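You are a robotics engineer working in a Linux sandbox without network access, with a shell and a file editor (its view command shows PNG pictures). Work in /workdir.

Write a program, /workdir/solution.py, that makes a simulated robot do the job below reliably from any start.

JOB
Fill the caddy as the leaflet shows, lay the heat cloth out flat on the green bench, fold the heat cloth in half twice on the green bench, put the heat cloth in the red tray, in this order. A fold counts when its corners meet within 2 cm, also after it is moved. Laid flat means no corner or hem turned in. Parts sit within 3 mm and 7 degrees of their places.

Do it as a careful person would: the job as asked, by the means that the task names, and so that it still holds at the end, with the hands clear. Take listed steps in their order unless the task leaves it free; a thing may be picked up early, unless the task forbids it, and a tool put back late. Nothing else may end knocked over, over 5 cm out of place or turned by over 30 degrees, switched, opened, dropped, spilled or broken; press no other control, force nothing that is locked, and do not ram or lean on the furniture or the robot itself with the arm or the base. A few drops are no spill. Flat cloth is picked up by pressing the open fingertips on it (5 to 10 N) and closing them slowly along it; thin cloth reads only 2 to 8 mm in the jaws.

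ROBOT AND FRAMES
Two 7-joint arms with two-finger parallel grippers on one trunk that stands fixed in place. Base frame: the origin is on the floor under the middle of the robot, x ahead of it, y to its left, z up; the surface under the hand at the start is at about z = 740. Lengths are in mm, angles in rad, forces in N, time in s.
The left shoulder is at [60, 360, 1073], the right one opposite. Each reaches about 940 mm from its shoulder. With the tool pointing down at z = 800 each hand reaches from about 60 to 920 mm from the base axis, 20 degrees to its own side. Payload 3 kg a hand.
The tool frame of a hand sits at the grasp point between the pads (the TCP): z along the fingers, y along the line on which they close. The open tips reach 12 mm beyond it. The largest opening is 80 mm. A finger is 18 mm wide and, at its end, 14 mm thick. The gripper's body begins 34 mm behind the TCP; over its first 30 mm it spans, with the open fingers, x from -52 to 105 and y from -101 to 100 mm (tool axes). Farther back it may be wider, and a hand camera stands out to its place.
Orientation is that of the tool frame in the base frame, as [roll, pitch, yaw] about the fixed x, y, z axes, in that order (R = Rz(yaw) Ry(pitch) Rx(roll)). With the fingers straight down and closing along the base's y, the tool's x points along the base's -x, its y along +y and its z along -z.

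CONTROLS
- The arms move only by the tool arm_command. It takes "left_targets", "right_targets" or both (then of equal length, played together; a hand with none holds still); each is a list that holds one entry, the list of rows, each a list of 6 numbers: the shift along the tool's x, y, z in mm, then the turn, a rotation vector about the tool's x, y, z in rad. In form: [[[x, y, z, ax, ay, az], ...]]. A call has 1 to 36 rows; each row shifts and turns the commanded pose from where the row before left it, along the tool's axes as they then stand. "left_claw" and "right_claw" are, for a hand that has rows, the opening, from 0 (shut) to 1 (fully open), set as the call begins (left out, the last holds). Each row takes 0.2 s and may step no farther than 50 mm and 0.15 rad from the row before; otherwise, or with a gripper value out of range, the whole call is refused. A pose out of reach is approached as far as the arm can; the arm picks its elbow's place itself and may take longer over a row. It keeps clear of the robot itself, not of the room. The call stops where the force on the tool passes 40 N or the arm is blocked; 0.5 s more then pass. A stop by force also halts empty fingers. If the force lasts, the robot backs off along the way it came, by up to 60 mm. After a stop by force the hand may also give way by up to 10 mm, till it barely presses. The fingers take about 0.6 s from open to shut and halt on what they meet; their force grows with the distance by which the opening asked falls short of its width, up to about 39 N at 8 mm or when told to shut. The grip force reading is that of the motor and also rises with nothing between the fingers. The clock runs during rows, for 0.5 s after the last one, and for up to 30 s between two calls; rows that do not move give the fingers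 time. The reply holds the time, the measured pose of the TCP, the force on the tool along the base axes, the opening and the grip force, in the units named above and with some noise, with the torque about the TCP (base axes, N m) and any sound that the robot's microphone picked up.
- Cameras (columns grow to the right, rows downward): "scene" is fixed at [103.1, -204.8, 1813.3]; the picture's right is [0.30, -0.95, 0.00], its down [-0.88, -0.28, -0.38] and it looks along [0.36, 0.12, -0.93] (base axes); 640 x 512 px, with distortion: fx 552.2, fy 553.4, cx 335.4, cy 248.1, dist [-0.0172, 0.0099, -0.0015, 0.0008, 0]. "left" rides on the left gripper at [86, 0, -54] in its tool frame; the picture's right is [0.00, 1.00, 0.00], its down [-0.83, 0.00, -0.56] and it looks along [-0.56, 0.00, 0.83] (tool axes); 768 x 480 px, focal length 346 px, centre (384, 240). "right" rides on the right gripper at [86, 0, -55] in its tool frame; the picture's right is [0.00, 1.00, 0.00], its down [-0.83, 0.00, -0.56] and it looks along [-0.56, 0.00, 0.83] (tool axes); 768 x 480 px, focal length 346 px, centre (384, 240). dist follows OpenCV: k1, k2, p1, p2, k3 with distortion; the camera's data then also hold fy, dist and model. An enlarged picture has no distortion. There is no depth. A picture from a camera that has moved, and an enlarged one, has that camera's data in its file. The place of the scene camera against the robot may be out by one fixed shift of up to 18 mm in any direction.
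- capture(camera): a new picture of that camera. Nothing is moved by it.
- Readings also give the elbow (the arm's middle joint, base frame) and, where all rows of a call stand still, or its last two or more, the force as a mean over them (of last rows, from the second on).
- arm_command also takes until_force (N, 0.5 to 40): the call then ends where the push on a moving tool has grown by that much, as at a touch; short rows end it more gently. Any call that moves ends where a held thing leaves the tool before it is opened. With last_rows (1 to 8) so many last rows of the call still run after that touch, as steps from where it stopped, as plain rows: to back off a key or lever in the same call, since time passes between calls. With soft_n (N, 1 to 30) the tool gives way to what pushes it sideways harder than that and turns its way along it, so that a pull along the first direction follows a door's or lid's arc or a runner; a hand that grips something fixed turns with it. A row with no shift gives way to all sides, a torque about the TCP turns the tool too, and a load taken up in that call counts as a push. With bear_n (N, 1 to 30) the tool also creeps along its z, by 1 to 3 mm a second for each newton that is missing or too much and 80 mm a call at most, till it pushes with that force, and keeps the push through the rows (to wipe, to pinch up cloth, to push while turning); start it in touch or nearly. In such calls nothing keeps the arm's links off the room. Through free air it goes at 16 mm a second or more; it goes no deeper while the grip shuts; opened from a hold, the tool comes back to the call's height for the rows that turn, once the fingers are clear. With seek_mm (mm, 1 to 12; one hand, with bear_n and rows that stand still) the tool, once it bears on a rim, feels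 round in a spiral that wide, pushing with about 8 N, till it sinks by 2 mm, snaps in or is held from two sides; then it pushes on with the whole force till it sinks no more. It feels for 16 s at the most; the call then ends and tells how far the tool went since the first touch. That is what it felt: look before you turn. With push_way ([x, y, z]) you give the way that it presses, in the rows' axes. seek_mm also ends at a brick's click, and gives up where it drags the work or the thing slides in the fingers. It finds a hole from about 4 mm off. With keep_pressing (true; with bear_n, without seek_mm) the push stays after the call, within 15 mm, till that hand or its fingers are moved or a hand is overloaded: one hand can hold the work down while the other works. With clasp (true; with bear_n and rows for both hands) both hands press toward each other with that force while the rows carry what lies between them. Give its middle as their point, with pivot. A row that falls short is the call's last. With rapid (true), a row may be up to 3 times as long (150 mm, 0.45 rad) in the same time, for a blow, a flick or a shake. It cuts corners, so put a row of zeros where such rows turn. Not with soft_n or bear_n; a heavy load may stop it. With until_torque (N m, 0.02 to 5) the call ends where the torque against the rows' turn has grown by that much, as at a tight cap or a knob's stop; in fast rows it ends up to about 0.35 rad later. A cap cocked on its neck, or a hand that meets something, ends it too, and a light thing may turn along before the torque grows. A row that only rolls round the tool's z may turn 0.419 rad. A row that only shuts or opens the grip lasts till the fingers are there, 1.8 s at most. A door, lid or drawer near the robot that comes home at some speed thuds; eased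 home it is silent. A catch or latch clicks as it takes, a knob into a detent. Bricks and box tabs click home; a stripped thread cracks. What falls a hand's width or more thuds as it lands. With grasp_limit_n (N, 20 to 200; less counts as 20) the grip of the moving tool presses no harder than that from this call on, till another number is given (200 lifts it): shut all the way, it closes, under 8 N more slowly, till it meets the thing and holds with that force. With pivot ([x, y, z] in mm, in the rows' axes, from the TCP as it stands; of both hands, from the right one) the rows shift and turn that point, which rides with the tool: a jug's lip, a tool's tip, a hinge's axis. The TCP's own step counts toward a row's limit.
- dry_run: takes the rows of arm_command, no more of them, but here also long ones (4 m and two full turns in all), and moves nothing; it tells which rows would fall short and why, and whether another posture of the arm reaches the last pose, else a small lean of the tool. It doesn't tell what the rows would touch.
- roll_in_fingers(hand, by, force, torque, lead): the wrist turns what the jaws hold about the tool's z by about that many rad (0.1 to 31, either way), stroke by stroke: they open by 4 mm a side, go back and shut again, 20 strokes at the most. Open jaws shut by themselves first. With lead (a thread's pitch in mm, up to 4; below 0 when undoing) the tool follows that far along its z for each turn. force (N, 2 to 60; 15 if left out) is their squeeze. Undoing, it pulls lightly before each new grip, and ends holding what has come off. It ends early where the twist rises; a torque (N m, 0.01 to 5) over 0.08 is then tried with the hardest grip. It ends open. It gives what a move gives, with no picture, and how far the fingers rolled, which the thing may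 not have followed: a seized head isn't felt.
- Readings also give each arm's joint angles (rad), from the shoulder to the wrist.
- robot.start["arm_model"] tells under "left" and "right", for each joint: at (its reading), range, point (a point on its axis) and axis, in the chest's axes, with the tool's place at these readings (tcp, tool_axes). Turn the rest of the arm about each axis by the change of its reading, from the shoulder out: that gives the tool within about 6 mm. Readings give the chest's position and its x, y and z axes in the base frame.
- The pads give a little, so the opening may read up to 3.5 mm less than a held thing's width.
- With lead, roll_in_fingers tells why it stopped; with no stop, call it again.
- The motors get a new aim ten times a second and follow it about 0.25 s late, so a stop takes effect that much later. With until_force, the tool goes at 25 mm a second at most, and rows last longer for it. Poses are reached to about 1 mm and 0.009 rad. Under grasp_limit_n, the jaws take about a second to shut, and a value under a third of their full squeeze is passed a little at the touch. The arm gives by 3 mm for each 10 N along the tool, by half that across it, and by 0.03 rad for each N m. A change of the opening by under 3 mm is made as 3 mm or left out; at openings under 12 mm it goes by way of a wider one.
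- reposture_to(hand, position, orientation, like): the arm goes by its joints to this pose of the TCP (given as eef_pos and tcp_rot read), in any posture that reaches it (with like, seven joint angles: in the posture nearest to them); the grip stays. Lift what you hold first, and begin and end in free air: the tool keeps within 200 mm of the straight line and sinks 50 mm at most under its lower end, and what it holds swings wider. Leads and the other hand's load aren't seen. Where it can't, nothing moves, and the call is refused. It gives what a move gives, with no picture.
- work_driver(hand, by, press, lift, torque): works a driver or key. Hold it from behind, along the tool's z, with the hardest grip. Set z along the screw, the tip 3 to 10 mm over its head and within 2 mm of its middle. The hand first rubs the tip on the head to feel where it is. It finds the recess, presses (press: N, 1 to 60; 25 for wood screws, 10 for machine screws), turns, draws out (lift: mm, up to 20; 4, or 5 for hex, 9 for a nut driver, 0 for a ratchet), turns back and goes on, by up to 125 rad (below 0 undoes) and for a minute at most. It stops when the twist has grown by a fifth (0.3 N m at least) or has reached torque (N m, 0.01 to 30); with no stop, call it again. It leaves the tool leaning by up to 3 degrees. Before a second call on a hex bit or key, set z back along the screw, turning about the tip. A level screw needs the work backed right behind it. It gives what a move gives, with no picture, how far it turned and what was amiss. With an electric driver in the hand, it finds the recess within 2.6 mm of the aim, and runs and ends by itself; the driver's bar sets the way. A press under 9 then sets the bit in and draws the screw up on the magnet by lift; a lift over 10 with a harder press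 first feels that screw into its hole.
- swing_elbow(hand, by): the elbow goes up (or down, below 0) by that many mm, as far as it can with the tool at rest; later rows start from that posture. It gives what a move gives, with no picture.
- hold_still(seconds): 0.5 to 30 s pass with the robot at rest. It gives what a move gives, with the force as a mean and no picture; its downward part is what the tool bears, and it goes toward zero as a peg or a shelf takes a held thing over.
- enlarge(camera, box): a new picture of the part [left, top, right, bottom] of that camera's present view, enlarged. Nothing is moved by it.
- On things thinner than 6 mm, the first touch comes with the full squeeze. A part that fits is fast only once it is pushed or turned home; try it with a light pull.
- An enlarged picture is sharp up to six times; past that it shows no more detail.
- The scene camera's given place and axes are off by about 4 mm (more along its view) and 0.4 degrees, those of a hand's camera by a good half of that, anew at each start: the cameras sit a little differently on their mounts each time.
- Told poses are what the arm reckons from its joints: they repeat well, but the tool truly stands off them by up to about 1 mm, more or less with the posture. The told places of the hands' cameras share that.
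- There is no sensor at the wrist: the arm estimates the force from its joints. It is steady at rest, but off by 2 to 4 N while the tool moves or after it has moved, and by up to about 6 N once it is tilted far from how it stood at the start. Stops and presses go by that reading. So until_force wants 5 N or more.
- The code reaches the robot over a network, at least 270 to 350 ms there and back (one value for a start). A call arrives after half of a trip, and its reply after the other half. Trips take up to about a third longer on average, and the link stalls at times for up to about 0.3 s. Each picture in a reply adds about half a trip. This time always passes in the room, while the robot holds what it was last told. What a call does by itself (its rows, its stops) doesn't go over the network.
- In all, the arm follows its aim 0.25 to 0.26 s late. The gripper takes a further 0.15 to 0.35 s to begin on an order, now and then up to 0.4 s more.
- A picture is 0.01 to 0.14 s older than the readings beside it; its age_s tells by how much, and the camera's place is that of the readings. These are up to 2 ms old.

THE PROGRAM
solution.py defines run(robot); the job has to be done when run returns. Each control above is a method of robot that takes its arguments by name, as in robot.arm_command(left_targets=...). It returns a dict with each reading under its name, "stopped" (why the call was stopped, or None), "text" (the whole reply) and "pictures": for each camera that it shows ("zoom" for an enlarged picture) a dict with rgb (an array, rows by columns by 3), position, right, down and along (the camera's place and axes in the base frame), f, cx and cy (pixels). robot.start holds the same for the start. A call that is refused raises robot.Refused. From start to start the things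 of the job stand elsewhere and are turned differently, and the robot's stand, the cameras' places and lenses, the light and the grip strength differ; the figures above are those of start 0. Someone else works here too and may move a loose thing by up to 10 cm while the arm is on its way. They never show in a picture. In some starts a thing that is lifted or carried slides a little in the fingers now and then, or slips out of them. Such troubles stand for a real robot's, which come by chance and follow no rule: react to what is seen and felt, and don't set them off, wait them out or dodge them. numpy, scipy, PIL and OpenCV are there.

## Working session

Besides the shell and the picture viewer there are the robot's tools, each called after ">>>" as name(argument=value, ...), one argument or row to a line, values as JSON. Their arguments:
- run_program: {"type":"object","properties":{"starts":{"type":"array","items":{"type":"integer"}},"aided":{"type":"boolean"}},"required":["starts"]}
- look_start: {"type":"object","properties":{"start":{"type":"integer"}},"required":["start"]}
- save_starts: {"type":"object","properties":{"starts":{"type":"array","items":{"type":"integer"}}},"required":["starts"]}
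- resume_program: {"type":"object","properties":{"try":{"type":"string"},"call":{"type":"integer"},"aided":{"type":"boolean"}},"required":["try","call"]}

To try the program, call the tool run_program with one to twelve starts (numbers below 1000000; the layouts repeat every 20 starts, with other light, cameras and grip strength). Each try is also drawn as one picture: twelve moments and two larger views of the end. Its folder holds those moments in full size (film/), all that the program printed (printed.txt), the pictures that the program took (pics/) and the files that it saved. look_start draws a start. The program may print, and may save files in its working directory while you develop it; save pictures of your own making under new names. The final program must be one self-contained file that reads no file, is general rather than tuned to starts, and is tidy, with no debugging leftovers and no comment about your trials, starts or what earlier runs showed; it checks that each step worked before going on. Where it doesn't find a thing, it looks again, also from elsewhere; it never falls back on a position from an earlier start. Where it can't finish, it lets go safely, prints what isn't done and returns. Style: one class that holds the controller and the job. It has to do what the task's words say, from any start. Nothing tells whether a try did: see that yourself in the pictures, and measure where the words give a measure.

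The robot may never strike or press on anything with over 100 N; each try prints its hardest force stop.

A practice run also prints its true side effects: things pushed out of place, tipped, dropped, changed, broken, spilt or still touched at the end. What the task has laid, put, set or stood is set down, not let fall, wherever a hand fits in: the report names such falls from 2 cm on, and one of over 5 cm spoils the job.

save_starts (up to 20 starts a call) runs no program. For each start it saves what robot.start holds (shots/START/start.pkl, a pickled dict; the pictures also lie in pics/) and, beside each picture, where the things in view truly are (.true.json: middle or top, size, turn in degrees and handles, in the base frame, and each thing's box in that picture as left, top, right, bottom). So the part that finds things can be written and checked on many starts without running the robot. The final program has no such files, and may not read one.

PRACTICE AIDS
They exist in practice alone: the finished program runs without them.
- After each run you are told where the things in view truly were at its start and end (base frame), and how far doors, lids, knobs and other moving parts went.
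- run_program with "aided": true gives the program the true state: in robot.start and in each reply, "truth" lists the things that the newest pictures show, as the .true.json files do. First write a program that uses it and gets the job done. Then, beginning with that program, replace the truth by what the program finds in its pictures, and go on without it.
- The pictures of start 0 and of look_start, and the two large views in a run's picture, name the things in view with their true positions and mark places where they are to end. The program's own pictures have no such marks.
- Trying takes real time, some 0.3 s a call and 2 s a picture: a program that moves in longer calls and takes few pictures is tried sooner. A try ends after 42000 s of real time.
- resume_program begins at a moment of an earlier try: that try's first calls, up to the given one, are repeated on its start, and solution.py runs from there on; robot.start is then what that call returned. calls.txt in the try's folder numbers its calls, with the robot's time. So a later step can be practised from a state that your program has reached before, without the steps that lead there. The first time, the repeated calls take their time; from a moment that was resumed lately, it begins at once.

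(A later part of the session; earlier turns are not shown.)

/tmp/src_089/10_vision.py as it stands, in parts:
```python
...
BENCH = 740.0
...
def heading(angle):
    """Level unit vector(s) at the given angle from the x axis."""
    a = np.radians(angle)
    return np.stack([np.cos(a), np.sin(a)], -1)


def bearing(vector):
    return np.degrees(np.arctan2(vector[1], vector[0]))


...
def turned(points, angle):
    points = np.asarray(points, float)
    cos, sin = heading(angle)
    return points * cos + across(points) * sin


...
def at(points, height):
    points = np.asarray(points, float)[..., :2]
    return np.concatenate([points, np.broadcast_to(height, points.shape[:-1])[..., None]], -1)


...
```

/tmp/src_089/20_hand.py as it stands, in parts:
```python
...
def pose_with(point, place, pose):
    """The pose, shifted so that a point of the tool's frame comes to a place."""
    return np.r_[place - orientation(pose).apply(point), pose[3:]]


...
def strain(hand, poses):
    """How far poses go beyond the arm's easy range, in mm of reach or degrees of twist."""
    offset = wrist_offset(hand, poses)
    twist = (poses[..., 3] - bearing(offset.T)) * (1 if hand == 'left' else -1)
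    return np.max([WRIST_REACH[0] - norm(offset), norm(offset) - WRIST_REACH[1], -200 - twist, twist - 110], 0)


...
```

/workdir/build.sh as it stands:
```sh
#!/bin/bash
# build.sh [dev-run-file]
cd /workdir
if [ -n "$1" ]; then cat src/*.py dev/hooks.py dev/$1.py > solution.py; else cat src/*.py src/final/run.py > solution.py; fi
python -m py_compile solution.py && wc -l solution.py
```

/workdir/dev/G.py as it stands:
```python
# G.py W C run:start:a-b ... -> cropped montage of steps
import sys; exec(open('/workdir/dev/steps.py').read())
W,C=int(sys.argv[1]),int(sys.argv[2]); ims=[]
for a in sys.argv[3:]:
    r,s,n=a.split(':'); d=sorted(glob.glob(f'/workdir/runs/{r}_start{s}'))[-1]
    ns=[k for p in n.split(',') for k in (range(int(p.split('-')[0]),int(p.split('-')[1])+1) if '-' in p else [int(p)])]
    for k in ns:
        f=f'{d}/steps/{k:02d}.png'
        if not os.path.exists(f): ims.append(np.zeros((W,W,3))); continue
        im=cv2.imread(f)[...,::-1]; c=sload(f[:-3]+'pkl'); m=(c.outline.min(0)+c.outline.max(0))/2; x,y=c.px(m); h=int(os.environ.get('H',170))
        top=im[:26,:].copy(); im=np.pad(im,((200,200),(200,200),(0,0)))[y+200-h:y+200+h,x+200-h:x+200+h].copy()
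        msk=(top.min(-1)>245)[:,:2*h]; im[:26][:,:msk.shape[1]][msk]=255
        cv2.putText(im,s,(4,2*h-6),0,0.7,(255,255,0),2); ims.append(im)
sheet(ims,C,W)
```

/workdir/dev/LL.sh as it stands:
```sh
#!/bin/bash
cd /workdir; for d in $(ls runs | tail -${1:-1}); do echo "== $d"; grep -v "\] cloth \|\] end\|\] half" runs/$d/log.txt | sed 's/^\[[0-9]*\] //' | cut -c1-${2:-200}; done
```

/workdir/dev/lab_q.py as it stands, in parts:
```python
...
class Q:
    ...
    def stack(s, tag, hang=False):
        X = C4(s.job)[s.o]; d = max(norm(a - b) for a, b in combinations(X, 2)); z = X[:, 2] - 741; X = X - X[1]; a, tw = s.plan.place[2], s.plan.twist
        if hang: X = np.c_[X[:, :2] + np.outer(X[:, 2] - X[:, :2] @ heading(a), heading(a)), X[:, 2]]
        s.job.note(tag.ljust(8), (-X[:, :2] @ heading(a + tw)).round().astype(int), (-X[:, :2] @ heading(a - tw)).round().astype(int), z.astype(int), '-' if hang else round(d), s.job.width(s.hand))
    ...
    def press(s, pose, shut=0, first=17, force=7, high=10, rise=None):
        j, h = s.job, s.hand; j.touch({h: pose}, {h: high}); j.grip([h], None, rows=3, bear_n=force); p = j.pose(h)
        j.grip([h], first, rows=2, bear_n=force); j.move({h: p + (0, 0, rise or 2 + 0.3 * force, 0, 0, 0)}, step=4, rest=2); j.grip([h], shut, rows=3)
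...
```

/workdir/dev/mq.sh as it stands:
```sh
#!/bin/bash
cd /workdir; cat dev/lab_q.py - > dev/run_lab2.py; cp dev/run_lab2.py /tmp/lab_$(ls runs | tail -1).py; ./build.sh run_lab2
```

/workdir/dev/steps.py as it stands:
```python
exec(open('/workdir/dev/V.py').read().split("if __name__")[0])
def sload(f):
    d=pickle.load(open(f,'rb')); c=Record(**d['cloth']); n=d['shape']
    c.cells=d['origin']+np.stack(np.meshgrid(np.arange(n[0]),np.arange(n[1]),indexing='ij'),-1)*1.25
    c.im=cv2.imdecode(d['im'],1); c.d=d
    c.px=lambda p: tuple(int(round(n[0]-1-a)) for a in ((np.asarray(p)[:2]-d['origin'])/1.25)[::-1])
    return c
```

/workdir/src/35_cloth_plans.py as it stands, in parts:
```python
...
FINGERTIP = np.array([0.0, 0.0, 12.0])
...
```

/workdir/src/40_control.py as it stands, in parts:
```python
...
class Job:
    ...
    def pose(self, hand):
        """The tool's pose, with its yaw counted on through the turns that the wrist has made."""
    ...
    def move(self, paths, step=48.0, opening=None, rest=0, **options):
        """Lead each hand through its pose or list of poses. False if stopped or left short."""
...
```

```bash
cd /workdir && for d in runs/104_*; do echo "== ${d: -3} $(grep -c STEP $d/log.txt) steps; caddy at $(grep 'CADDY DONE' $d/log.txt | cut -d' ' -f1)"; grep "stack\|ironed\|quartered\|drawn\|fin held\|UNFIN\|ALL DONE\|Trace\|ELBOW" $d/log.txt | sed 's/ironed.*)\] (/ironed (/; s/ironed.*\]\], /ironed /' | cut -c1-150; done
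```

```text
== 153 8 steps; caddy at [275]
[625] move ('ELBOW', [('left', ([ 386.,  372., 1070.]), ([ 568.,  -54.,  766., -100.,    0.,   -2.]))])
[678] move ('ELBOW', [('left', ([ 114.,   47., 1148.]), ([552.,  30., 767.,  70.,   0.,  -0.]))])
[714] move ('ELBOW', [('right', ([ 353., -484., 1145.]), ([591., -81., 756.,  95., -24.,   2.]))])
[745] move ('ELBOW', [('left', ([ 154.,   50., 1113.]), ([540.,  45., 760., -65.,  32.,   0.])), ('right', ([ 336., -527., 1123.]), ([ 667., -227.,  7
[795] move ('ELBOW', [('left', ([   4.,   43., 1128.]), ([ 399., -161.,  765.,   -8.,   -0.,    2.])), ('right', ([ 334., -535., 1101.]), ([ 670., -21
[878] move ('ELBOW', [('left', ([-101.,   85., 1143.]), ([297., -90., 757.,  24.,   0.,   0.]))])
[964] UNFINISHED dev time limit
== 154 10 steps; caddy at [272]
[391] move ('ELBOW', [('left', ([ 346.,  221., 1150.]), ([674., -53., 753., -85.,   0.,  -2.]))])
[555] move ('ELBOW', [('right', ([-123.,  -91., 1048.]), ([ 299., -296.,  930.,   50.,    0.,   -0.]))])
[623] ironed ('', [4, 8])
[657] move ('ELBOW', [('right', ([-121.,  -90., 1103.]), ([424., -90., 880.,  -2., -22.,   0.]))])
[686] stack [1 2 0 3] crease [ 2  0 19  7] spine [-17   0   2   9] z [0 0 1 5] 27 [3.1]
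[702] move ('ELBOW', [('right', ([ 249.,  -97., 1119.]), ([ 617., -173.,  764.,   15.,   23.,   -0.]))])
[705] stack [1 2 0 3] crease [ 0  0 13 -5] spine [-16   0   9  23] z [0 0 2 2] 39 [3.1]
[723] stack [1 2 0 3] crease [ 4  0 13 -5] spine [-21   0   2  14] z [0 0 2 3] 36 [3.1]
[738] move ('ELBOW', [('right', ([ 249.,  -98., 1121.]), ([ 618., -174.,  764.,   15.,   23.,    0.]))])
[741] stack [1 2 0 3] crease [ 3  0 14 -8] spine [-20   0   4  18] z [0 0 2 0] 40 [3.1]
[747] quartered ([[0, 0, 2], [-5, -25, 0], [9, -10, 0], [26, 1, 1]], [40])
[898] move ('ELBOW', [('left', ([ 380.,  396., 1126.]), ([ 457.,  -77.,  757., -109.,  -16.,    2.]))])
[965] UNFINISHED dev time limit
== 155 9 steps; caddy at [293]
[560] ironed ('', [5, 6])
[628] stack [1 2 3 0] crease [-14   0   3  -3] spine [ 2  0  5 13] z [0 1 5 8] 18 [3.6]
[647] stack [1 2 3 0] crease [-10   0   4  -1] spine [ 3  0  5 14] z [0 2 5 7] 16 [3.4]
[666] stack [1 2 3 0] crease [-11   0   3  -3] spine [ 5  0  2 12] z [1 2 5 7] 15 [3.4]
[685] stack [1 2 3 0] crease [-12   0   3  -4] spine [ 6  0  2 14] z [2 2 5 7] 16 [3.4]
[691] quartered ([[0, 0, 7], [4, -10, 1], [14, -2, 2], [14, 1, 5]], [15])
[760] fin held 5.1 ([[0, 0, 7], [3, -9, 2], [13, -2, 2], [13, 2, 5]], [15])
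[772] drawn True 4.9 ([[0, 0, 13], [-4, -3, 6], [3, -8, 7], [7, -7, 10]], [12]) [ 370.88 -408.12  763.5    89.44    0.      0.  ]
[797] ALL DONE
== 156 8 steps; caddy at [250]
[472] ironed ('', [5, 8])
[535] stack [2 0 1 3] crease [-23   0 -13 -12] spine [2 0 2 8] z [0 1 1 2] 23 [3.3]
[554] stack [2 0 1 3] crease [-19   0  -7  -4] spine [3 0 0 1] z [1 1 0 3] 19 [3.3]
[572] stack [2 0 1 3] crease [-19   0  -4  -2] spine [ 5  0 -1  0] z [0 1 0 3] 20 [3.3]
[590] stack [2 0 1 3] crease [-21   0  -3  -1] spine [ 6  0 -2 -3] z [0 1 0 3] 22 [3.3]
[596] quartered ([[0, 0, 1], [2, -3, 0], [21, -5, 0], [0, -2, 3]], [22])
[659] fin held 4.0 ([[0, 0, 1], [2, -3, 0], [21, -7, 0], [1, -3, 3]], [22])
[670] drawn True 4.0 ([[0, 0, 5], [0, -6, 4], [4, -27, 7], [-3, -4, 7]], [27]) [ 469.88 -459.12  763.5     0.24    0.      0.  ]
[705] ALL DONE
== 157 12 steps; caddy at [256]
[408] move ('ELBOW', [('left', ([ 360.,  256., 1149.]), ([687., -37., 766., -90.,   0.,   0.]))])
[589] move ('ELBOW', [('left', ([ 373.,  301., 1145.]), ([ 664.,  -38.,  756., -179.,    8.,    0.]))])
[642] move ('ELBOW', [('left', ([ 352.,  227., 1134.]), ([ 657., -114.,  765., -178.,    8.,   -0.]))])
[697] move ('ELBOW', [('left', ([ 366.,  254., 1115.]), ([ 656., -112.,  765., -183.,    8.,    0.]))])
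[783] move ('ELBOW', [('left', ([ 342.,  207., 1136.]), ([638.,  -5., 758., -91.,  32.,   0.]))])
[783] ironed ('', [5, 29])
[879] stack [2 1 0 3] crease [45  0 45 70] spine [-17   0 -22 -90] z [ 0  1  2 23] 116 [2.2]
[898] stack [2 1 0 3] crease [33  0 37 62] spine [-11   0 -13 -84] z [ 0  0  1 17] 106 [2.2]
[916] stack [2 1 0 3] crease [28  0 31 53] spine [ -9   0 -18 -83] z [ 0  0  1 19] 100 [2.2]
[934] stack [2 1 0 3] crease [25  0 28 52] spine [-10   0 -16 -82] z [ 0  0  1 17] 99 [2.2]
[940] quartered ([[0, 0, 1], [-31, -11, 0], [-8, 2, 0], [64, -25, 17]], [98])
[1092] UNFINISHED dev time limit
== 158 8 steps; caddy at [347]
[843] move ('ELBOW', [('left', ([ 380.,  302., 1106.]), ([ 582., -107.,  766., -141.,    0.,    0.]))])
[898] move ('ELBOW', [('left', ([ 372.,  437., 1132.]), ([ 596.,   61.,  770., -130.,    8.,   -0.]))])
[947] UNFINISHED dev time limit
== 159 11 steps; caddy at [278]
[369] move ('ELBOW', [('left', ([ 362.,  258., 1143.]), ([679., -41., 762., -85.,  -0.,  -2.]))])
[521] move ('ELBOW', [('left', ([ 346.,  217., 1140.]), ([ 641., -111.,  764., -172.,    0.,   -0.]))])
[648] ironed ('', [4, 6])
[718] stack [0 3 1 2] crease [25  0 29 23] spine [-6  0 -9  0] z [ 0  2  4 10] 30 [3.8]
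[736] stack [0 3 1 2] crease [20  0 22 12] spine [-3  0 -2 11] z [ 0  0  5 10] 23 [3.4]
[754] stack [0 3 1 2] crease [19  0 20  7] spine [-7  0 -8  6] z [ 0  1  6 10] 22 [3.4]
[773] stack [0 3 1 2] crease [20  0 24 12] spine [ -9   0 -16  -1] z [ 0  2  4 10] 29 [3.4]
[779] quartered ([[0, 0, 0], [7, 0, 4], [-12, -4, 11], [-17, -14, 2]], [28])
[938] UNFINISHED dev time limit
== 162 0 steps; caddy at 
[817] UNFINISHED the red part could not be put in the caddy
== 165 10 steps; caddy at [292]
[410] move ('ELBOW', [('left', ([ 355.,  238., 1141.]), ([ 695.,  -40.,  770., -111.,    0.,   -2.]))])
[648] move ('ELBOW', [('right', ([ -94.,  -81., 1143.]), ([ 373., -170.,  879.,    9.,    0.,   -0.]))])
[686] ironed ('', [5, 9])
[905] move ('ELBOW', [('left', ([ 377.,  339., 1148.]), ([662., -21., 767., -48.,  -8.,  -2.]))])
[977] UNFINISHED dev time limit
== 166 9 steps; caddy at [314]
[572] move ('ELBOW', [('left', ([ 327.,  183., 1136.]), ([ 658., -107.,  755., -163.,    0.,   -0.]))])
[572] ironed ('', [7, 13])
[639] stack [0 1 2 3] crease [-17   0   3 -13] spine [15  0  1 12] z [0 0 1 5] 24 [3.5]
[658] stack [0 1 2 3] crease [-14   0  -3 -11] spine [14  0  3  5] z [0 0 1 4] 20 [3.5]
[676] stack [0 1 2 3] crease [-16   0   0  -9] spine [13  0  1  4] z [0 0 1 4] 21 [3.5]
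[694] stack [0 1 2 3] crease [-13   0   2  -8] spine [11  0  0  3] z [0 0 1 4] 19 [3.5]
[700] quartered ([[0, 0, 0], [14, 10, 0], [14, 11, 1], [9, 2, 4]], [18])
[743] fin held 3.7 ([[0, 0, 0], [14, 10, 0], [15, 12, 1], [9, 3, 4]], [19])
[757] drawn True 3.5 ([[0, 0, 4], [12, -11, 4], [13, -11, 5], [4, -9, 8]], [17]) [ 418.88 -456.12  763.5    91.06    0.      0.  ]
[792] ALL DONE
== 167 13 steps; caddy at [288]
[757] ironed ('', [9, 13])
[824] stack [0 1 3 2] crease [ 1  0  7 22] spine [ -3   0 -11 -12] z [ 0  4  9 11] 26 [3.9]
[842] stack [0 1 3 2] crease [ 7  0 13 21] spine [ -5   0 -13 -10] z [ 0  5  8 10] 24 [3.9]
[860] stack [0 1 3 2] crease [ 2  0  6 21] spine [-15   0 -21 -10] z [ 0 12  0 18] 27 [3.9]
[878] stack [0 1 3 2] crease [ 4  0  4 21] spine [-11   0 -27  -8] z [0 4 2 5] 27 [3.9]
[884] quartered ([[0, 0, 0], [10, 7, 5], [-13, 11, 6], [-8, -13, 2]], [27])
[944] fin held 4.6 ([[0, 0, 0], [9, 7, 5], [-13, 11, 7], [-8, -13, 2]], [26])
[955] drawn True 4.4 ([[0, 0, 4], [-4, -10, 27], [-10, 11, 32], [-11, 2, 9]], [32]) [ 367.88 -507.12  763.5    -0.38    0.      0.  ]
[993] ALL DONE
== 171 10 steps; caddy at [279]
[914] UNFINISHED dev time limit
```

```bash
cd /workdir && H=190 python dev/G.py 225 9 104:153:1-9 104:154:1-9 104:155:1-9 104:156:1-9 104:157:1-9 104:158:1-9
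```

```text
(no output)
```

View /workdir/v/m.png

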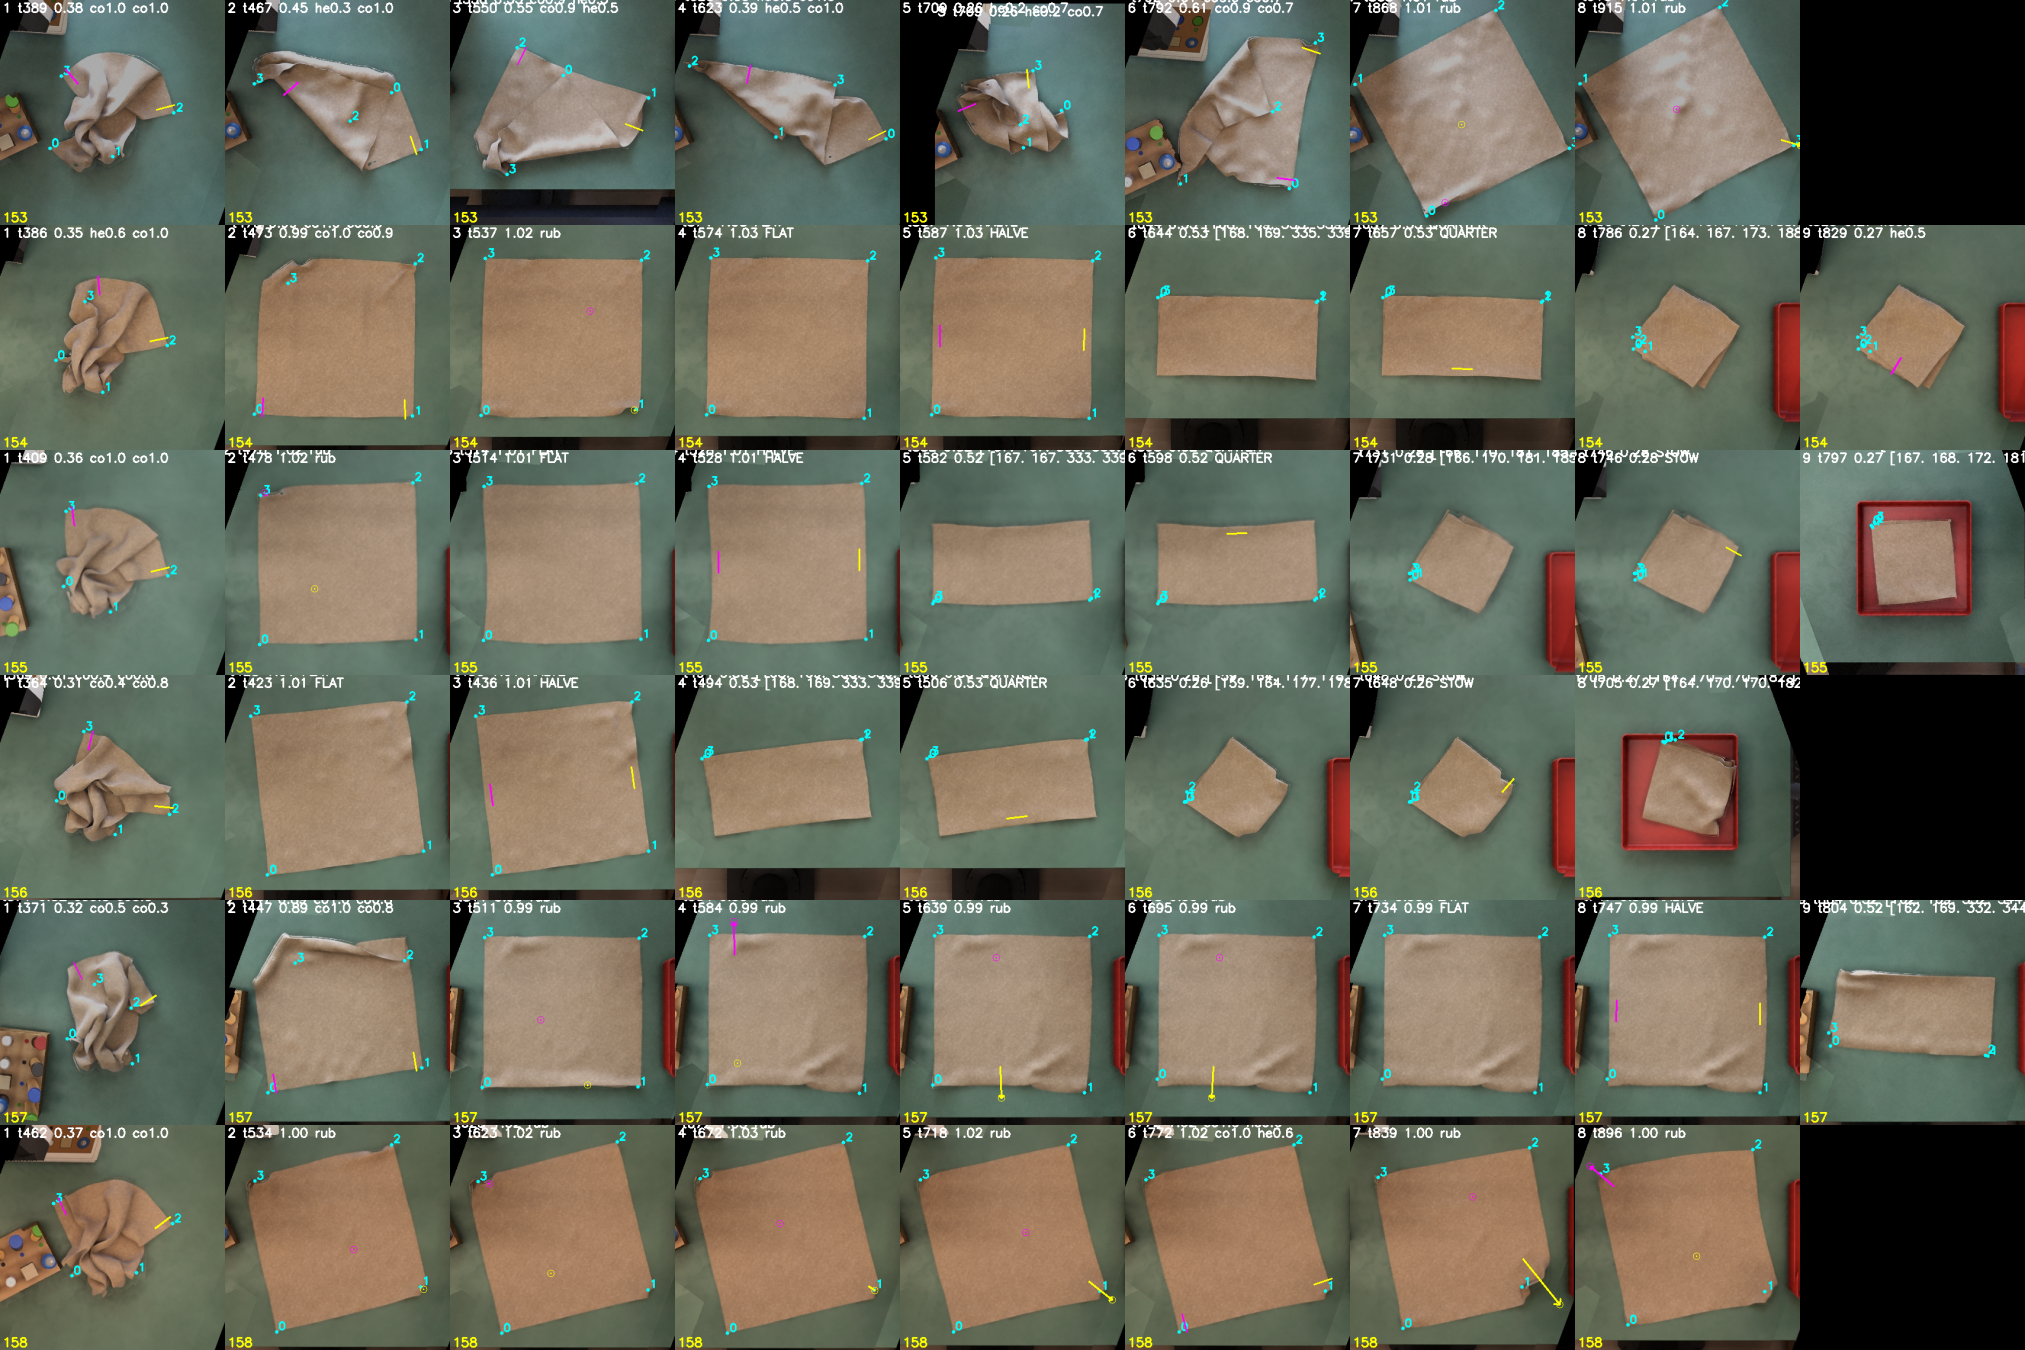

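```bash
cd /workdir && H=190 python dev/G.py 200 10 104:159:1-10 104:165:1-10 104:166:1-10 104:167:1-7,9,11,13 104:171:1-10; grep -v "STEP\|cloth" runs/104_start162/log.txt | cut -c1-190 | head -60
```

```text
[54] fit red [698.75 401.83   0.  ] 0.94
[61] move (['stopped in row 5 (left hand): the held thing left the tool; the commanded pose is now the measured one'], [('left', ([ 699.,  402.,  920., -130.,    0.,    0.]), ([ 565.,  304.,
[99] lying red [736.52 472.98  54.32] 0.68
[108] fit green [701.37 461.51   0.  ] 0.92
[121] depth 739.9 [ 0.7 -0.7  3.9] 21.6
[130] lying red [736.02 473.52  54.22] 0.76
[140] fit blue [702.76 345.28   0.  ] 1.0
[153] depth 739.6 [2.7 0.1 2.9] 21.6
[161] lying red [735.57 473.41  54.16] 0.76
[170] fit candle [591.96 496.6    0.  ] 0.97
[182] depth 740.0 [1.3 1.2 4.2] 17.2
[191] lying red [736.02 473.23  54.42] 0.76
[194] lying red [735.96 473.25  54.24] 0.76
[198] lying red [735.76 473.29  54.19] 0.76
[202] lying red [737.63 472.04  56.07] 0.76
[205] lying red [735.76 473.08  54.18] 0.77
[208] lying red [735.96 473.31  54.32] 0.75
[218] fit red [ 497.5 -190.     0. ] 0.0
[221] fit red [ 506.49 -193.76    0.  ] 0.29
[257] lying red [735.89 473.17  54.32] 0.76
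[260] lying red [735.84 473.09  54.29] 0.76
[264] lying red [735.68 473.56  54.35] 0.76
[268] lying red [735.88 473.29  54.22] 0.75
[271] lying red [735.75 473.22  54.22] 0.77
[274] lying red [736.04 473.21  54.26] 0.75
[278] lying red [737.74 472.07  56.53] 0.76
[282] lying red [737.6  472.27  56.5 ] 0.76
[285] lying red [735.93 473.35  54.18] 0.77
[295] fit red [ 491.51 -180.51   -0.  ] 0.0
[298] fit red [ 498.39 -188.15    0.  ] 0.19
[335] lying red [735.79 473.35  54.28] 0.76
[338] lying red [735.74 473.36  54.24] 0.75
[342] lying red [736.   473.08  54.35] 0.75
[346] lying red [735.98 473.24  54.19] 0.75
[349] lying red [737.7  472.13  55.99] 0.76
[352] lying red [735.87 473.08  54.25] 0.77
[356] lying red [735.89 473.58  54.28] 0.77
[359] lying red [735.82 473.24  54.3 ] 0.77
[362] lying red [735.8  473.35  54.38] 0.75
[372] fit black [728.59 123.29  -0.  ] 0.86
[381] caddy [ 0.97  0.49 -0.03] 0.99
[388] depth 747.9 [1.6 0.2 4.3] 22.0
[395] fit blue [470.06 478.73   0.  ] 1.0
[403] caddy [-0.04 -0.57  0.18] 0.97
[410] depth 748.0 [-0.4  0.6  4.6] 22.0
[417] fit green [470.02 218.52   0.  ] 1.0
[425] caddy [-0.03 -0.06  0.02] 0.95
[432] depth 748.2 [0.9 1.2 3.5] 21.6
[441] fit red [ 486.23 -198.95   -0.  ] 0.02
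[445] fit red [ 496.01 -192.2     0.  ] 0.39
[479] lying red [735.9  473.17  54.4 ] 0.75
[482] lying red [735.9  473.23  54.01] 0.75
[485] lying red [738.09 472.12  55.86] 0.75
[489] lying red [736.04 473.36  54.12] 0.76
[492] lying red [736.12 473.62  54.15] 0.75
[496] lying red [736.15 473.4   54.39] 0.76
[500] lying red [736.04 473.48  54.34] 0.76
[503] lying red [736.13 473.32  54.32] 0.76
[506] lying red [736.05 473.27  54.33] 0.75
[515] fit red [ 502.24 -189.89    0.  ] 0.1
```

View /workdir/v/m.png

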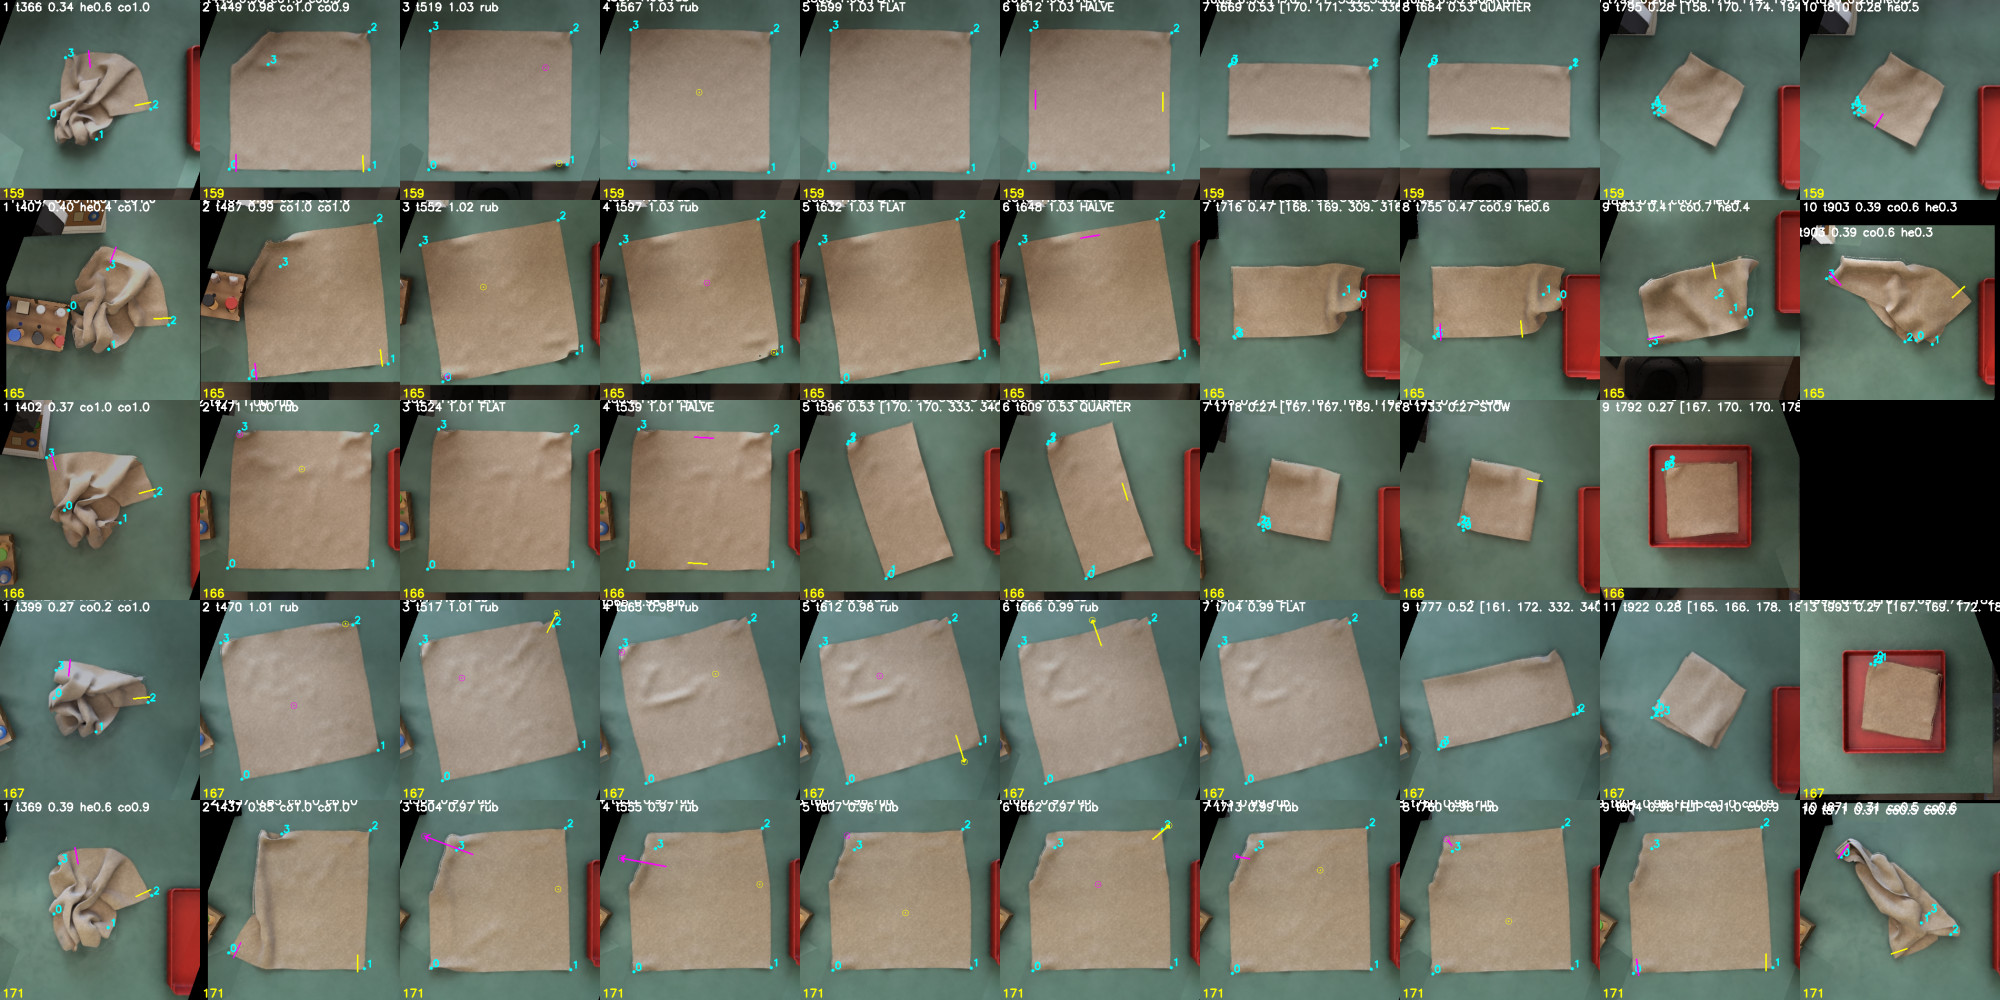

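```bash
cd /workdir
for s in 154 156 159 166 155; do t=$(grep "quarter to" runs/104_start$s/log.txt | head -1 | tr -d '[]' | cut -d' ' -f1); awk -v t=$t -v s=$s '$2>t-0.6 && $2<t+1.5 {printf "%s:%s %s %s | ", s, $1, $2, $4}' runs/104_start$s/calls.txt; echo; done
cat >> dev/lab_q.py <<'E'
def course(q, sign=1, shift=0, stops=False, veer=0, bend=False, tag='laid', last=0):
    """lift (if low) and lay along sign*a"""
    j, h = q.job, q.hand; place, tw = q.plan.place, q.plan.twist; u = heading(place[2]) * sign
    end = place[:2] + u * 88 + heading(place[2]) * shift; lean = q.path[7] * (0, 0, 0, 1, 1, 1)
    P = np.array([pose_with(FINGERTIP, at(end + turned(u, veer) * ahead, BENCH + 3 + rise), lean) for ahead, rise in [(-290, 260), (-290, 232), (-112, 150), (-52, 82), (-10, 27), (0, 9)]])
    if strain(h, P).max() > 0: j.note('strain', strain(h, P).round())
    now = j.pose(h)
    if now[2] < 900:
        b = -q.u; j.move({h: [now + (0, 0, 10, 0, 0, 0), np.r_[now[:2] + b * 60, now[2] + 130, lean[3:]], np.r_[now[:2] + b * 160, now[2] + 255, lean[3:]]]}, step=15)
    q.u = u; keep = q.plan; q.plan = Record(place=np.r_[place[:2], bearing(u)], twist=tw * sign)
    j.move({h: P[:2]}, step=25, rest=4); q.stack('hang', True)
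    if stops:
        for k, p in enumerate([P[1] + (P[2] - P[1]) * .4, P[1] + (P[2] - P[1]) * .7, P[2], (P[2] + P[3]) / 2, P[3], P[4]]):
            j.move({h: p}, step=30, rest=2); q.stack(f' z{p[2] - 755:.0f}')
        j.move({h: P[5]}, step=18, rest=2)
    else:
        j.move({h: P[2:4]}, step=35); j.move({h: P[4:]}, step=18, rest=3)
    q.stack(f'{tag}{sign:+d}'); q.plan = keep
    if bend: j.move({h: q.path[8:] + np.r_[heading(place[2]) * shift, 0, 0, 0, 0]}, step=4, rest=3); q.stack('bent')
def take(q):
    q.press(q.pose); q.job.move({q.hand: q.path[:2]}, step=15)
E
dev/mq.sh <<'E'
SRC='104'
def exp(job, q):
    take(q)
    course(q, 1, stops=True)
    course(q, -1, -50)
    course(q, 1)
    course(q, -1, -50)
    course(q, 1, bend=True)
E
```

```text
154:281 657.1 arm_command | 
156:229 506.2 arm_command | 
159:290 684.2 arm_command | 
166:268 609.0 arm_command | 
155:251 597.7 arm_command | 
2260 solution.py
```

>>> resume_program(
  try="104_start156",
  call=229,
  aided=true,
)

```text
start 156: the program ran to its end; ended at 613 s after 54 calls; force stops 0; side effects: kit tray was pushed out of place; heat cloth is still touched; picture: runs/105_start156/film.png
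truly, at the start (base frame, mm): wooden caddy middle [520.0, 327.0, 757.0], turned -82.0 degrees; green stringer tube middle [617.0, 415.0, 797.0], turned -101.0 degrees; red stringer tube middle [622.0, 293.0, 797.0], turned -71.0 degrees; blue stringer tube middle [617.0, 201.0, 797.0], turned -62.0 degrees; black stringer tube middle [615.0, 124.0, 797.0], turned -69.0 degrees; short candle middle [412.0, 465.0, 779.0], turned -113.0 degrees; short candle middle [356.0, 261.0, 779.0], turned -127.0 degrees; candle block middle [559.0, 172.0, 765.0], turned -37.0 degrees; glue bottle middle [445.0, 543.0, 784.0], turned 109.0 degrees; heat cloth middle [537.0, -25.0, 759.0], its own corners [[526.0, 71.0, 747.0], [455.0, -52.0, 741.0], [498.0, -168.0, 741.0], [672.0, 14.0, 741.0]], 30% lying open; green bench top [670.0, -7.0, 740.0], turned 90.0 degrees; leaflet middle [829.0, 302.0, 873.0], turned -99.0 degrees; red tray middle [540.0, -385.0, 755.0], turned -90.0 degrees
truly, at the end (base frame, mm): wooden caddy middle [519.0, 330.0, 757.0], turned -83.0 degrees; green stringer tube middle [554.0, 271.0, 805.0], turned -105.0 degrees; red stringer tube middle [539.0, 396.0, 805.0], turned -74.0 degrees; blue stringer tube middle [549.0, 313.0, 805.0], turned -65.0 degrees; black stringer tube middle [544.0, 354.0, 805.0], turned -71.0 degrees; short candle middle [489.0, 346.0, 787.0], turned -151.0 degrees; short candle middle [484.0, 387.0, 787.0], turned -130.0 degrees; candle block middle [493.0, 308.0, 773.0], turned -83.0 degrees; glue bottle middle [498.0, 268.0, 792.0], turned 107.0 degrees; heat cloth middle [585.0, -91.0, 744.0], its own corners [[544.0, 19.0, 744.0], [553.0, 18.0, 741.0], [574.0, 11.0, 741.0], [565.0, 21.0, 742.0]], 26% lying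 open; green bench top [670.0, -7.0, 740.0], turned 90.0 degrees; kit tray top [541.0, -472.0, 744.0], turned -90.0 degrees; red tray middle [541.0, -472.0, 755.0], turned -90.0 degrees
```

>>> resume_program(
  try="104_start159",
  call=290,
  aided=true,
)

```text
start 159: the program ran to its end; ended at 794 s after 54 calls; force stops 0; side effects: heat cloth is still touched; picture: runs/106_start159/film.png
truly, at the start (base frame, mm): wooden caddy middle [578.0, 426.0, 757.0], turned 76.0 degrees; green stringer tube middle [776.0, 330.0, 797.0], turned -57.0 degrees; red stringer tube middle [631.0, 206.0, 797.0], turned -79.0 degrees; blue stringer tube middle [681.0, 282.0, 797.0], turned -117.0 degrees; black stringer tube middle [722.0, 161.0, 797.0], turned -107.0 degrees; short candle middle [415.0, 391.0, 779.0], turned -85.0 degrees; short candle middle [462.0, 390.0, 779.0], turned -52.0 degrees; candle block middle [571.0, 244.0, 765.0], turned -140.0 degrees; glue bottle middle [776.0, 179.0, 784.0], turned 174.0 degrees; heat cloth middle [570.0, -36.0, 760.0], its own corners [[539.0, 56.0, 749.0], [489.0, -58.0, 742.0], [560.0, -187.0, 741.0], [682.0, 15.0, 741.0]], 32% lying open; green bench top [720.0, -7.0, 740.0], turned 90.0 degrees; kit tray top [590.0, -385.0, 744.0], turned -90.0 degrees; red tray middle [590.0, -385.0, 755.0], turned -90.0 degrees
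truly, at the end (base frame, mm): wooden caddy middle [577.0, 423.0, 757.0], turned 75.0 degrees; green stringer tube middle [565.0, 491.0, 805.0], turned -57.0 degrees; red stringer tube middle [535.0, 369.0, 805.0], turned -79.0 degrees; blue stringer tube middle [555.0, 451.0, 805.0], turned -117.0 degrees; black stringer tube middle [544.0, 410.0, 805.0], turned -106.0 degrees; short candle middle [588.0, 358.0, 787.0], turned -83.0 degrees; short candle middle [599.0, 398.0, 787.0], turned 88.0 degrees; candle block middle [608.0, 435.0, 773.0], turned -104.0 degrees; glue bottle middle [620.0, 474.0, 792.0], turned -16.0 degrees; heat cloth middle [666.0, -94.0, 747.0], its own corners [[636.0, 12.0, 741.0], [638.0, 16.0, 741.0], [632.0, 17.0, 747.0], [620.0, -4.0, 743.0]], 24% lying open; green bench top [720.0, -7.0, 740.0], turned 90.0 degrees; kit tray top [590.0, -385.0, 744.0], turned -90.0 degrees; red tray middle [590.0, -385.0, 755.0], turned -90.0 degrees
```

```bash
cd /workdir && dev/LL.sh 2; ls -l --time-style=full-iso runs/10[56]*/log.txt
```

```text
== 105_start156
hang     [-8  0  9 -4] [5 0 0 6] [21 19 13 18] - 3.6
 z198    [-13   0  17  11] [-2  0 -2 10] [0 0 0 0] 30 3.6
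 z174    [-16   0  18   9] [ 1  0 -1 11] [0 0 0 0] 34 3.6
 z149    [-16   0  17   8] [ 1  0 -2  9] [0 0 0 0] 33 3.6
 z115    [-16   0  18   8] [ 1  0 -1  9] [0 0 0 0] 34 3.6
 z81     [-16   0  17   5] [ 1  0 -1 10] [0 0 0 0] 33 3.6
 z26     [-14   0  13   0] [1 0 1 9] [0 0 0 2] 27 3.6
laid+1   [-15   0  11  -3] [ 0  0  1 10] [0 1 1 3] 26 3.6
hang     [-10   0   3 -10] [5 0 1 7] [24 20 17 22] - 3.6
laid-1   [ -8   0   1 -16] [7 0 0 2] [4 2 0 0] 18 3.6
hang     [-11   0   9  -6] [ 5  0 -3  3] [21 17 13 19] - 3.6
laid+1   [-16   0  11  -4] [ 5  0 -2  8] [0 0 1 1] 27 3.6
hang     [-14   0   1 -12] [9 0 2 7] [21 18 16 22] - 3.6
laid-1   [-12   0   0 -18] [ 9  0 -1  3] [6 3 0 2] 19 3.6
hang     [-10   0  10  -6] [ 5  0 -6  2] [21 17 14 20] - 3.6
laid+1   [-21   0   8  -9] [ 4  0 -4  8] [0 0 3 1] 30 3.6
bent     [-22   0   8  -9] [ 4  0 -4  9] [0 0 3 1] 31 3.6
== 106_start159
hang     [-16   0  -8 -15] [11  0  3  8] [21 17 21 22] - 3.4
 z198    [-37   0   4   6] [-4  0  2 15] [0 0 0 0] 47 3.4
 z174    [-37   0   3   3] [ 0  0  3 15] [0 0 2 0] 42 3.4
 z149    [-36   0   3   2] [ 1  0  3 15] [0 0 2 0] 41 3.4
 z115    [-37   0   3   0] [ 0  0  3 14] [0 0 2 1] 40 3.4
 z81     [-36   0   3  -2] [ 1  0  1 11] [0 0 2 6] 39 3.4
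 z26     [-29   0   1  -4] [ 4  0  2 11] [ 0  0  4 10] 30 3.4
laid+1   [-28   0   1  -6] [3 0 2 8] [ 1  0  6 12] 30 3.4
hang     [-17   0  -8 -10] [ 6  0 -2  2] [24 16 23 22] - 3.4
laid-1   [-22   0   2  -2] [ 10   0 -16 -18] [0 5 2 0] 36 3.4
hang     [-13   0  -6  -7] [ 3  0 -1  2] [22 15 20 18] - 3.4
laid+1   [-23   0   3   2] [3 0 1 6] [2 0 1 8] 26 3.4
hang     [-17   0  -6  -8] [ 7  0 -1  3] [21 14 19 18] - 3.4
laid-1   [-23   0   3  -2] [ 16   0 -15 -16] [0 4 2 0] 40 3.4
hang     [-15   0  -5  -7] [5 0 0 2] [22 15 19 18] - 3.4
laid+1   [-23   0   3   1] [5 0 1 6] [2 0 0 8] 26 3.4
bent     [-22   0   4   2] [6 0 0 6] [2 0 0 6] 27 3.4
-rw-r--r-- 1 agent agent 1173 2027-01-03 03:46:52.157302720 +0000 runs/105_start156/log.txt
-rw-r--r-- 1 agent agent 1193 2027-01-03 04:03:00.436625387 +0000 runs/106_start159/log.txt
```

```bash
cd /workdir
grep -A12 "STEP 6" runs/104_start165/log.txt | cut -c1-330; grep "tray\|square" runs/104_start165/log.txt | cut -c1-200; echo; grep -A8 "STEP 9" runs/104_start171/log.txt | sed 's/\[\[.*\]\] //' | cut -c1-250; echo;  grep "STEP [1-5] \|pinch\|hanging\|taut\|laid\|lay " runs/104_start153/log.txt | sed 's/\[\[.*\]\] //' | cut -c1-210 | head -24
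```

```text
[648] STEP 6 [[325.0, -7.0, 741.0], [383.0, -334.0, 741.0], [713.0, -281.0, 742.0], [654.0, 46.0, 741.0]] {'right': (([ 372., -169.,  752.,    9.,    0.,    0.]), 45), 'left': (([ 670., -122.,  753., -171.,    8.,    0.]), 45)}
[648] halve to [ 550.   -150.    -10.99] [-332.93 -340.27]
[664] pinch [('right', (756.0), 2.3, 42.8), ('left', (756.1), 2.3, 43.3)]
[686] ironed [((756.0), ([-0.4,  1.3,  3.3])), ((756.4), ([-0.5,  3. ,  4.7]))] ('', [5, 9])
[707] cloth (([ 601.23, -203.3 ]), (0.46896522038567495))
[716] cloth (([ 600.56, -202.62]), (0.46596648301193755))
[716] FOLDED 330.0 [168.47 168.93 309.09 316.44] [ 4.85 65.63 18.45  2.77] [4.0, 29.0, 14.0, 10.0] ('', [5, 37])
[716] STEP 7 [[601.0, -351.0, 741.0], [613.0, -316.0, 741.0], [513.0, -55.0, 741.0], [509.0, -58.0, 742.0]] None
[727] cloth (([ 601.29, -203.55]), (0.46918044077134985))
[736] cloth (([ 600.33, -202.8 ]), (0.4655360422405877))
[736] square [ 530. -140.   10.] 18.85 [ 539. -474.    0.]
[748] can_follow no
[755] STEP 8 [[601.0, -351.0, 741.0], [613.0, -316.0, 741.0], [513.0, -55.0, 741.0], [509.0, -58.0, 742.0]] {'left': (([523., -71., 753., -87.,   0.,   2.]), 39), 'right': (([ 530., -264.,  753.,   95.,    0.,   -2.]), 39)}
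[371] tray [ 539. -474.    0.] [ 539. -474.]
[371] square [ 530. -140.   10.] 18.85 [ 539. -474.    0.]
[736] square [ 530. -140.   10.] 18.85 [ 539. -474.    0.]
[791] square [ 530. -140.   10.] 18.85 [ 539. -474.    0.]
[973] tray [ 539. -387.    0.] [ 539. -384.    0.]

[804] STEP 9 {'left': (([370., 150., 753., -83.,   0.,   2.]), 39), 'right': (([ 382., -154.,  753.,   90.,    0.,   -2.]), 39)}
[804] kinds {'left': 'corner', 'right': 'corner'}
[812] grip ('stopped in row 1 (right hand): the force on the tool passed its limit at 48 N (the readings are from after the stop); the commanded pose is now the measured one', [('left', ([370.5, 150. , 753.9]), ([-1.9,  1.2,  0.2]), 16.0), ('right', 
[819] pinch [('left', (754.9), 2.5, 30.8), ('right', (755.8), 8.0, 3.6)]
[820] pinch [('left', (754.9), 2.5, 30.9), ('right', (755.8), 8.0, 4.2)]
[822] move (['stopped in row 4 (right hand): the held thing left the tool; the commanded pose is now the measured one'], [('left', ([371., 150., 824., -83.,   0.,   2.]), ([371., 150., 860., -83.,   0.,   2.])), ('right', ([ 382., -153.,  822.,   90.
[842] laid [2.4]
[857] cloth (([534.48,  -3.99]), (0.3117395546372819))
[857] flaws [(([556.,  76.]), 214, 21, 19, 'T', 0), (([593., -32.]), 213, 14, 15, 'T', 0), (([671.,  89.]), 35, 33, 29, 'T', 0), (([659.,  76.]), 25, 29, 31, 'T', 0), (([441., -87.]), 28, 9, 21, 'T', 0), (([ 476., -152.]), 5, 27, 25, 'T', 0), (([404.

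[389] STEP 1 {'right': (([ 493., -203.,  754.,   14.,   -8.,    2.]), 39), 'left': (([560.,  -4., 753., -51.,   0.,  -2.]), 39)}
[400] pinch [('right', (756.0), 2.0, 28.3), ('left', (754.3), 2.4, 26.7)]
[406] hanging (([ 489.85, -139.75]), (25.308825373891295), (189.70888223802277)) [(2.4, ([-1.2,  0.8,  0.9])), (1.6, ([0.4, 0.2, 0.1]))]
[412] taut 278.0 [(2.4, ([ 0.3, -2.4,  0.5])), (1.6, ([-0.3,  2.1,  0. ]))]
[412] lay 1 111 380
[439] laid [2.4]
[467] STEP 2 {'left': (([ 529.,  -21.,  753., -139.,    0.,    2.]), 39), 'right': (([ 409., -280.,  753.,  109.,    0.,   -2.]), 39)}
[485] pinch [('left', (755.5), 6.8, 2.9), ('right', (754.7), 2.4, 23.4)]
[486] pinch [('left', (755.5), 6.8, 3.7), ('right', (754.7), 2.4, 24.0)]
[492] hanging (([ 489.45, -139.8 ]), (24.938039602151747), (267.76528901259775)) [(2.4, ([ 1. , -0.7,  0. ])), (2.4, ([ 0.8, -0.5, -0.6]))]
[495] taut 306.79 [(2.4, ([ 1.1, -2.1, -0.4])), (2.4, ([-0.2,  1.8, -0.8]))]
[495] lay -1 147 350
[504] laid [2.4, 2.4]
[550] STEP 3 {'right': (([ 353., -318.,  753.,  -21.,    0.,    2.]), 39), 'left': (([ 504.,  -81.,  753., -116.,    0.,   -2.]), 39)}
[566] pinch [('right', (757.1), 3.6, 27.0), ('left', (754.5), 2.4, 28.6)]
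[596] laid [2.4]
[623] STEP 4 {'right': (([ 439., -325.,  753.,   27.,    0.,    2.]), 39), 'left': (([ 568.,  -54.,  753., -100.,    0.,   -2.]), 39)}
[638] pinch [('right', (753.9), 2.4, 29.2), ('left', (755.7), 7.2, 4.8)]
[639] pinch [('right', (753.9), 2.4, 29.1), ('left', (755.7), 7.2, 4.9)]
[645] hanging (([ 489.15, -139.6 ]), (25.082411072667753), (280.00473210287)) [(2.4, ([ 0.4, -0.2,  0.2])), (2.4, ([-0.5,  0.8, -0.7]))]
[647] taut 308.0 [(2.4, ([ 1.7, -0.2,  1.9])), (2.4, ([ 0.9,  1.1, -0.6]))]
[647] lay 1 87 380
[679] laid [2.4]
[709] STEP 5 {'right': (([592., -81., 756.,  95., -24.,   2.]), 39), 'left': (([536.,  55., 756.,  22.,  32.,  -2.]), 39)}
```

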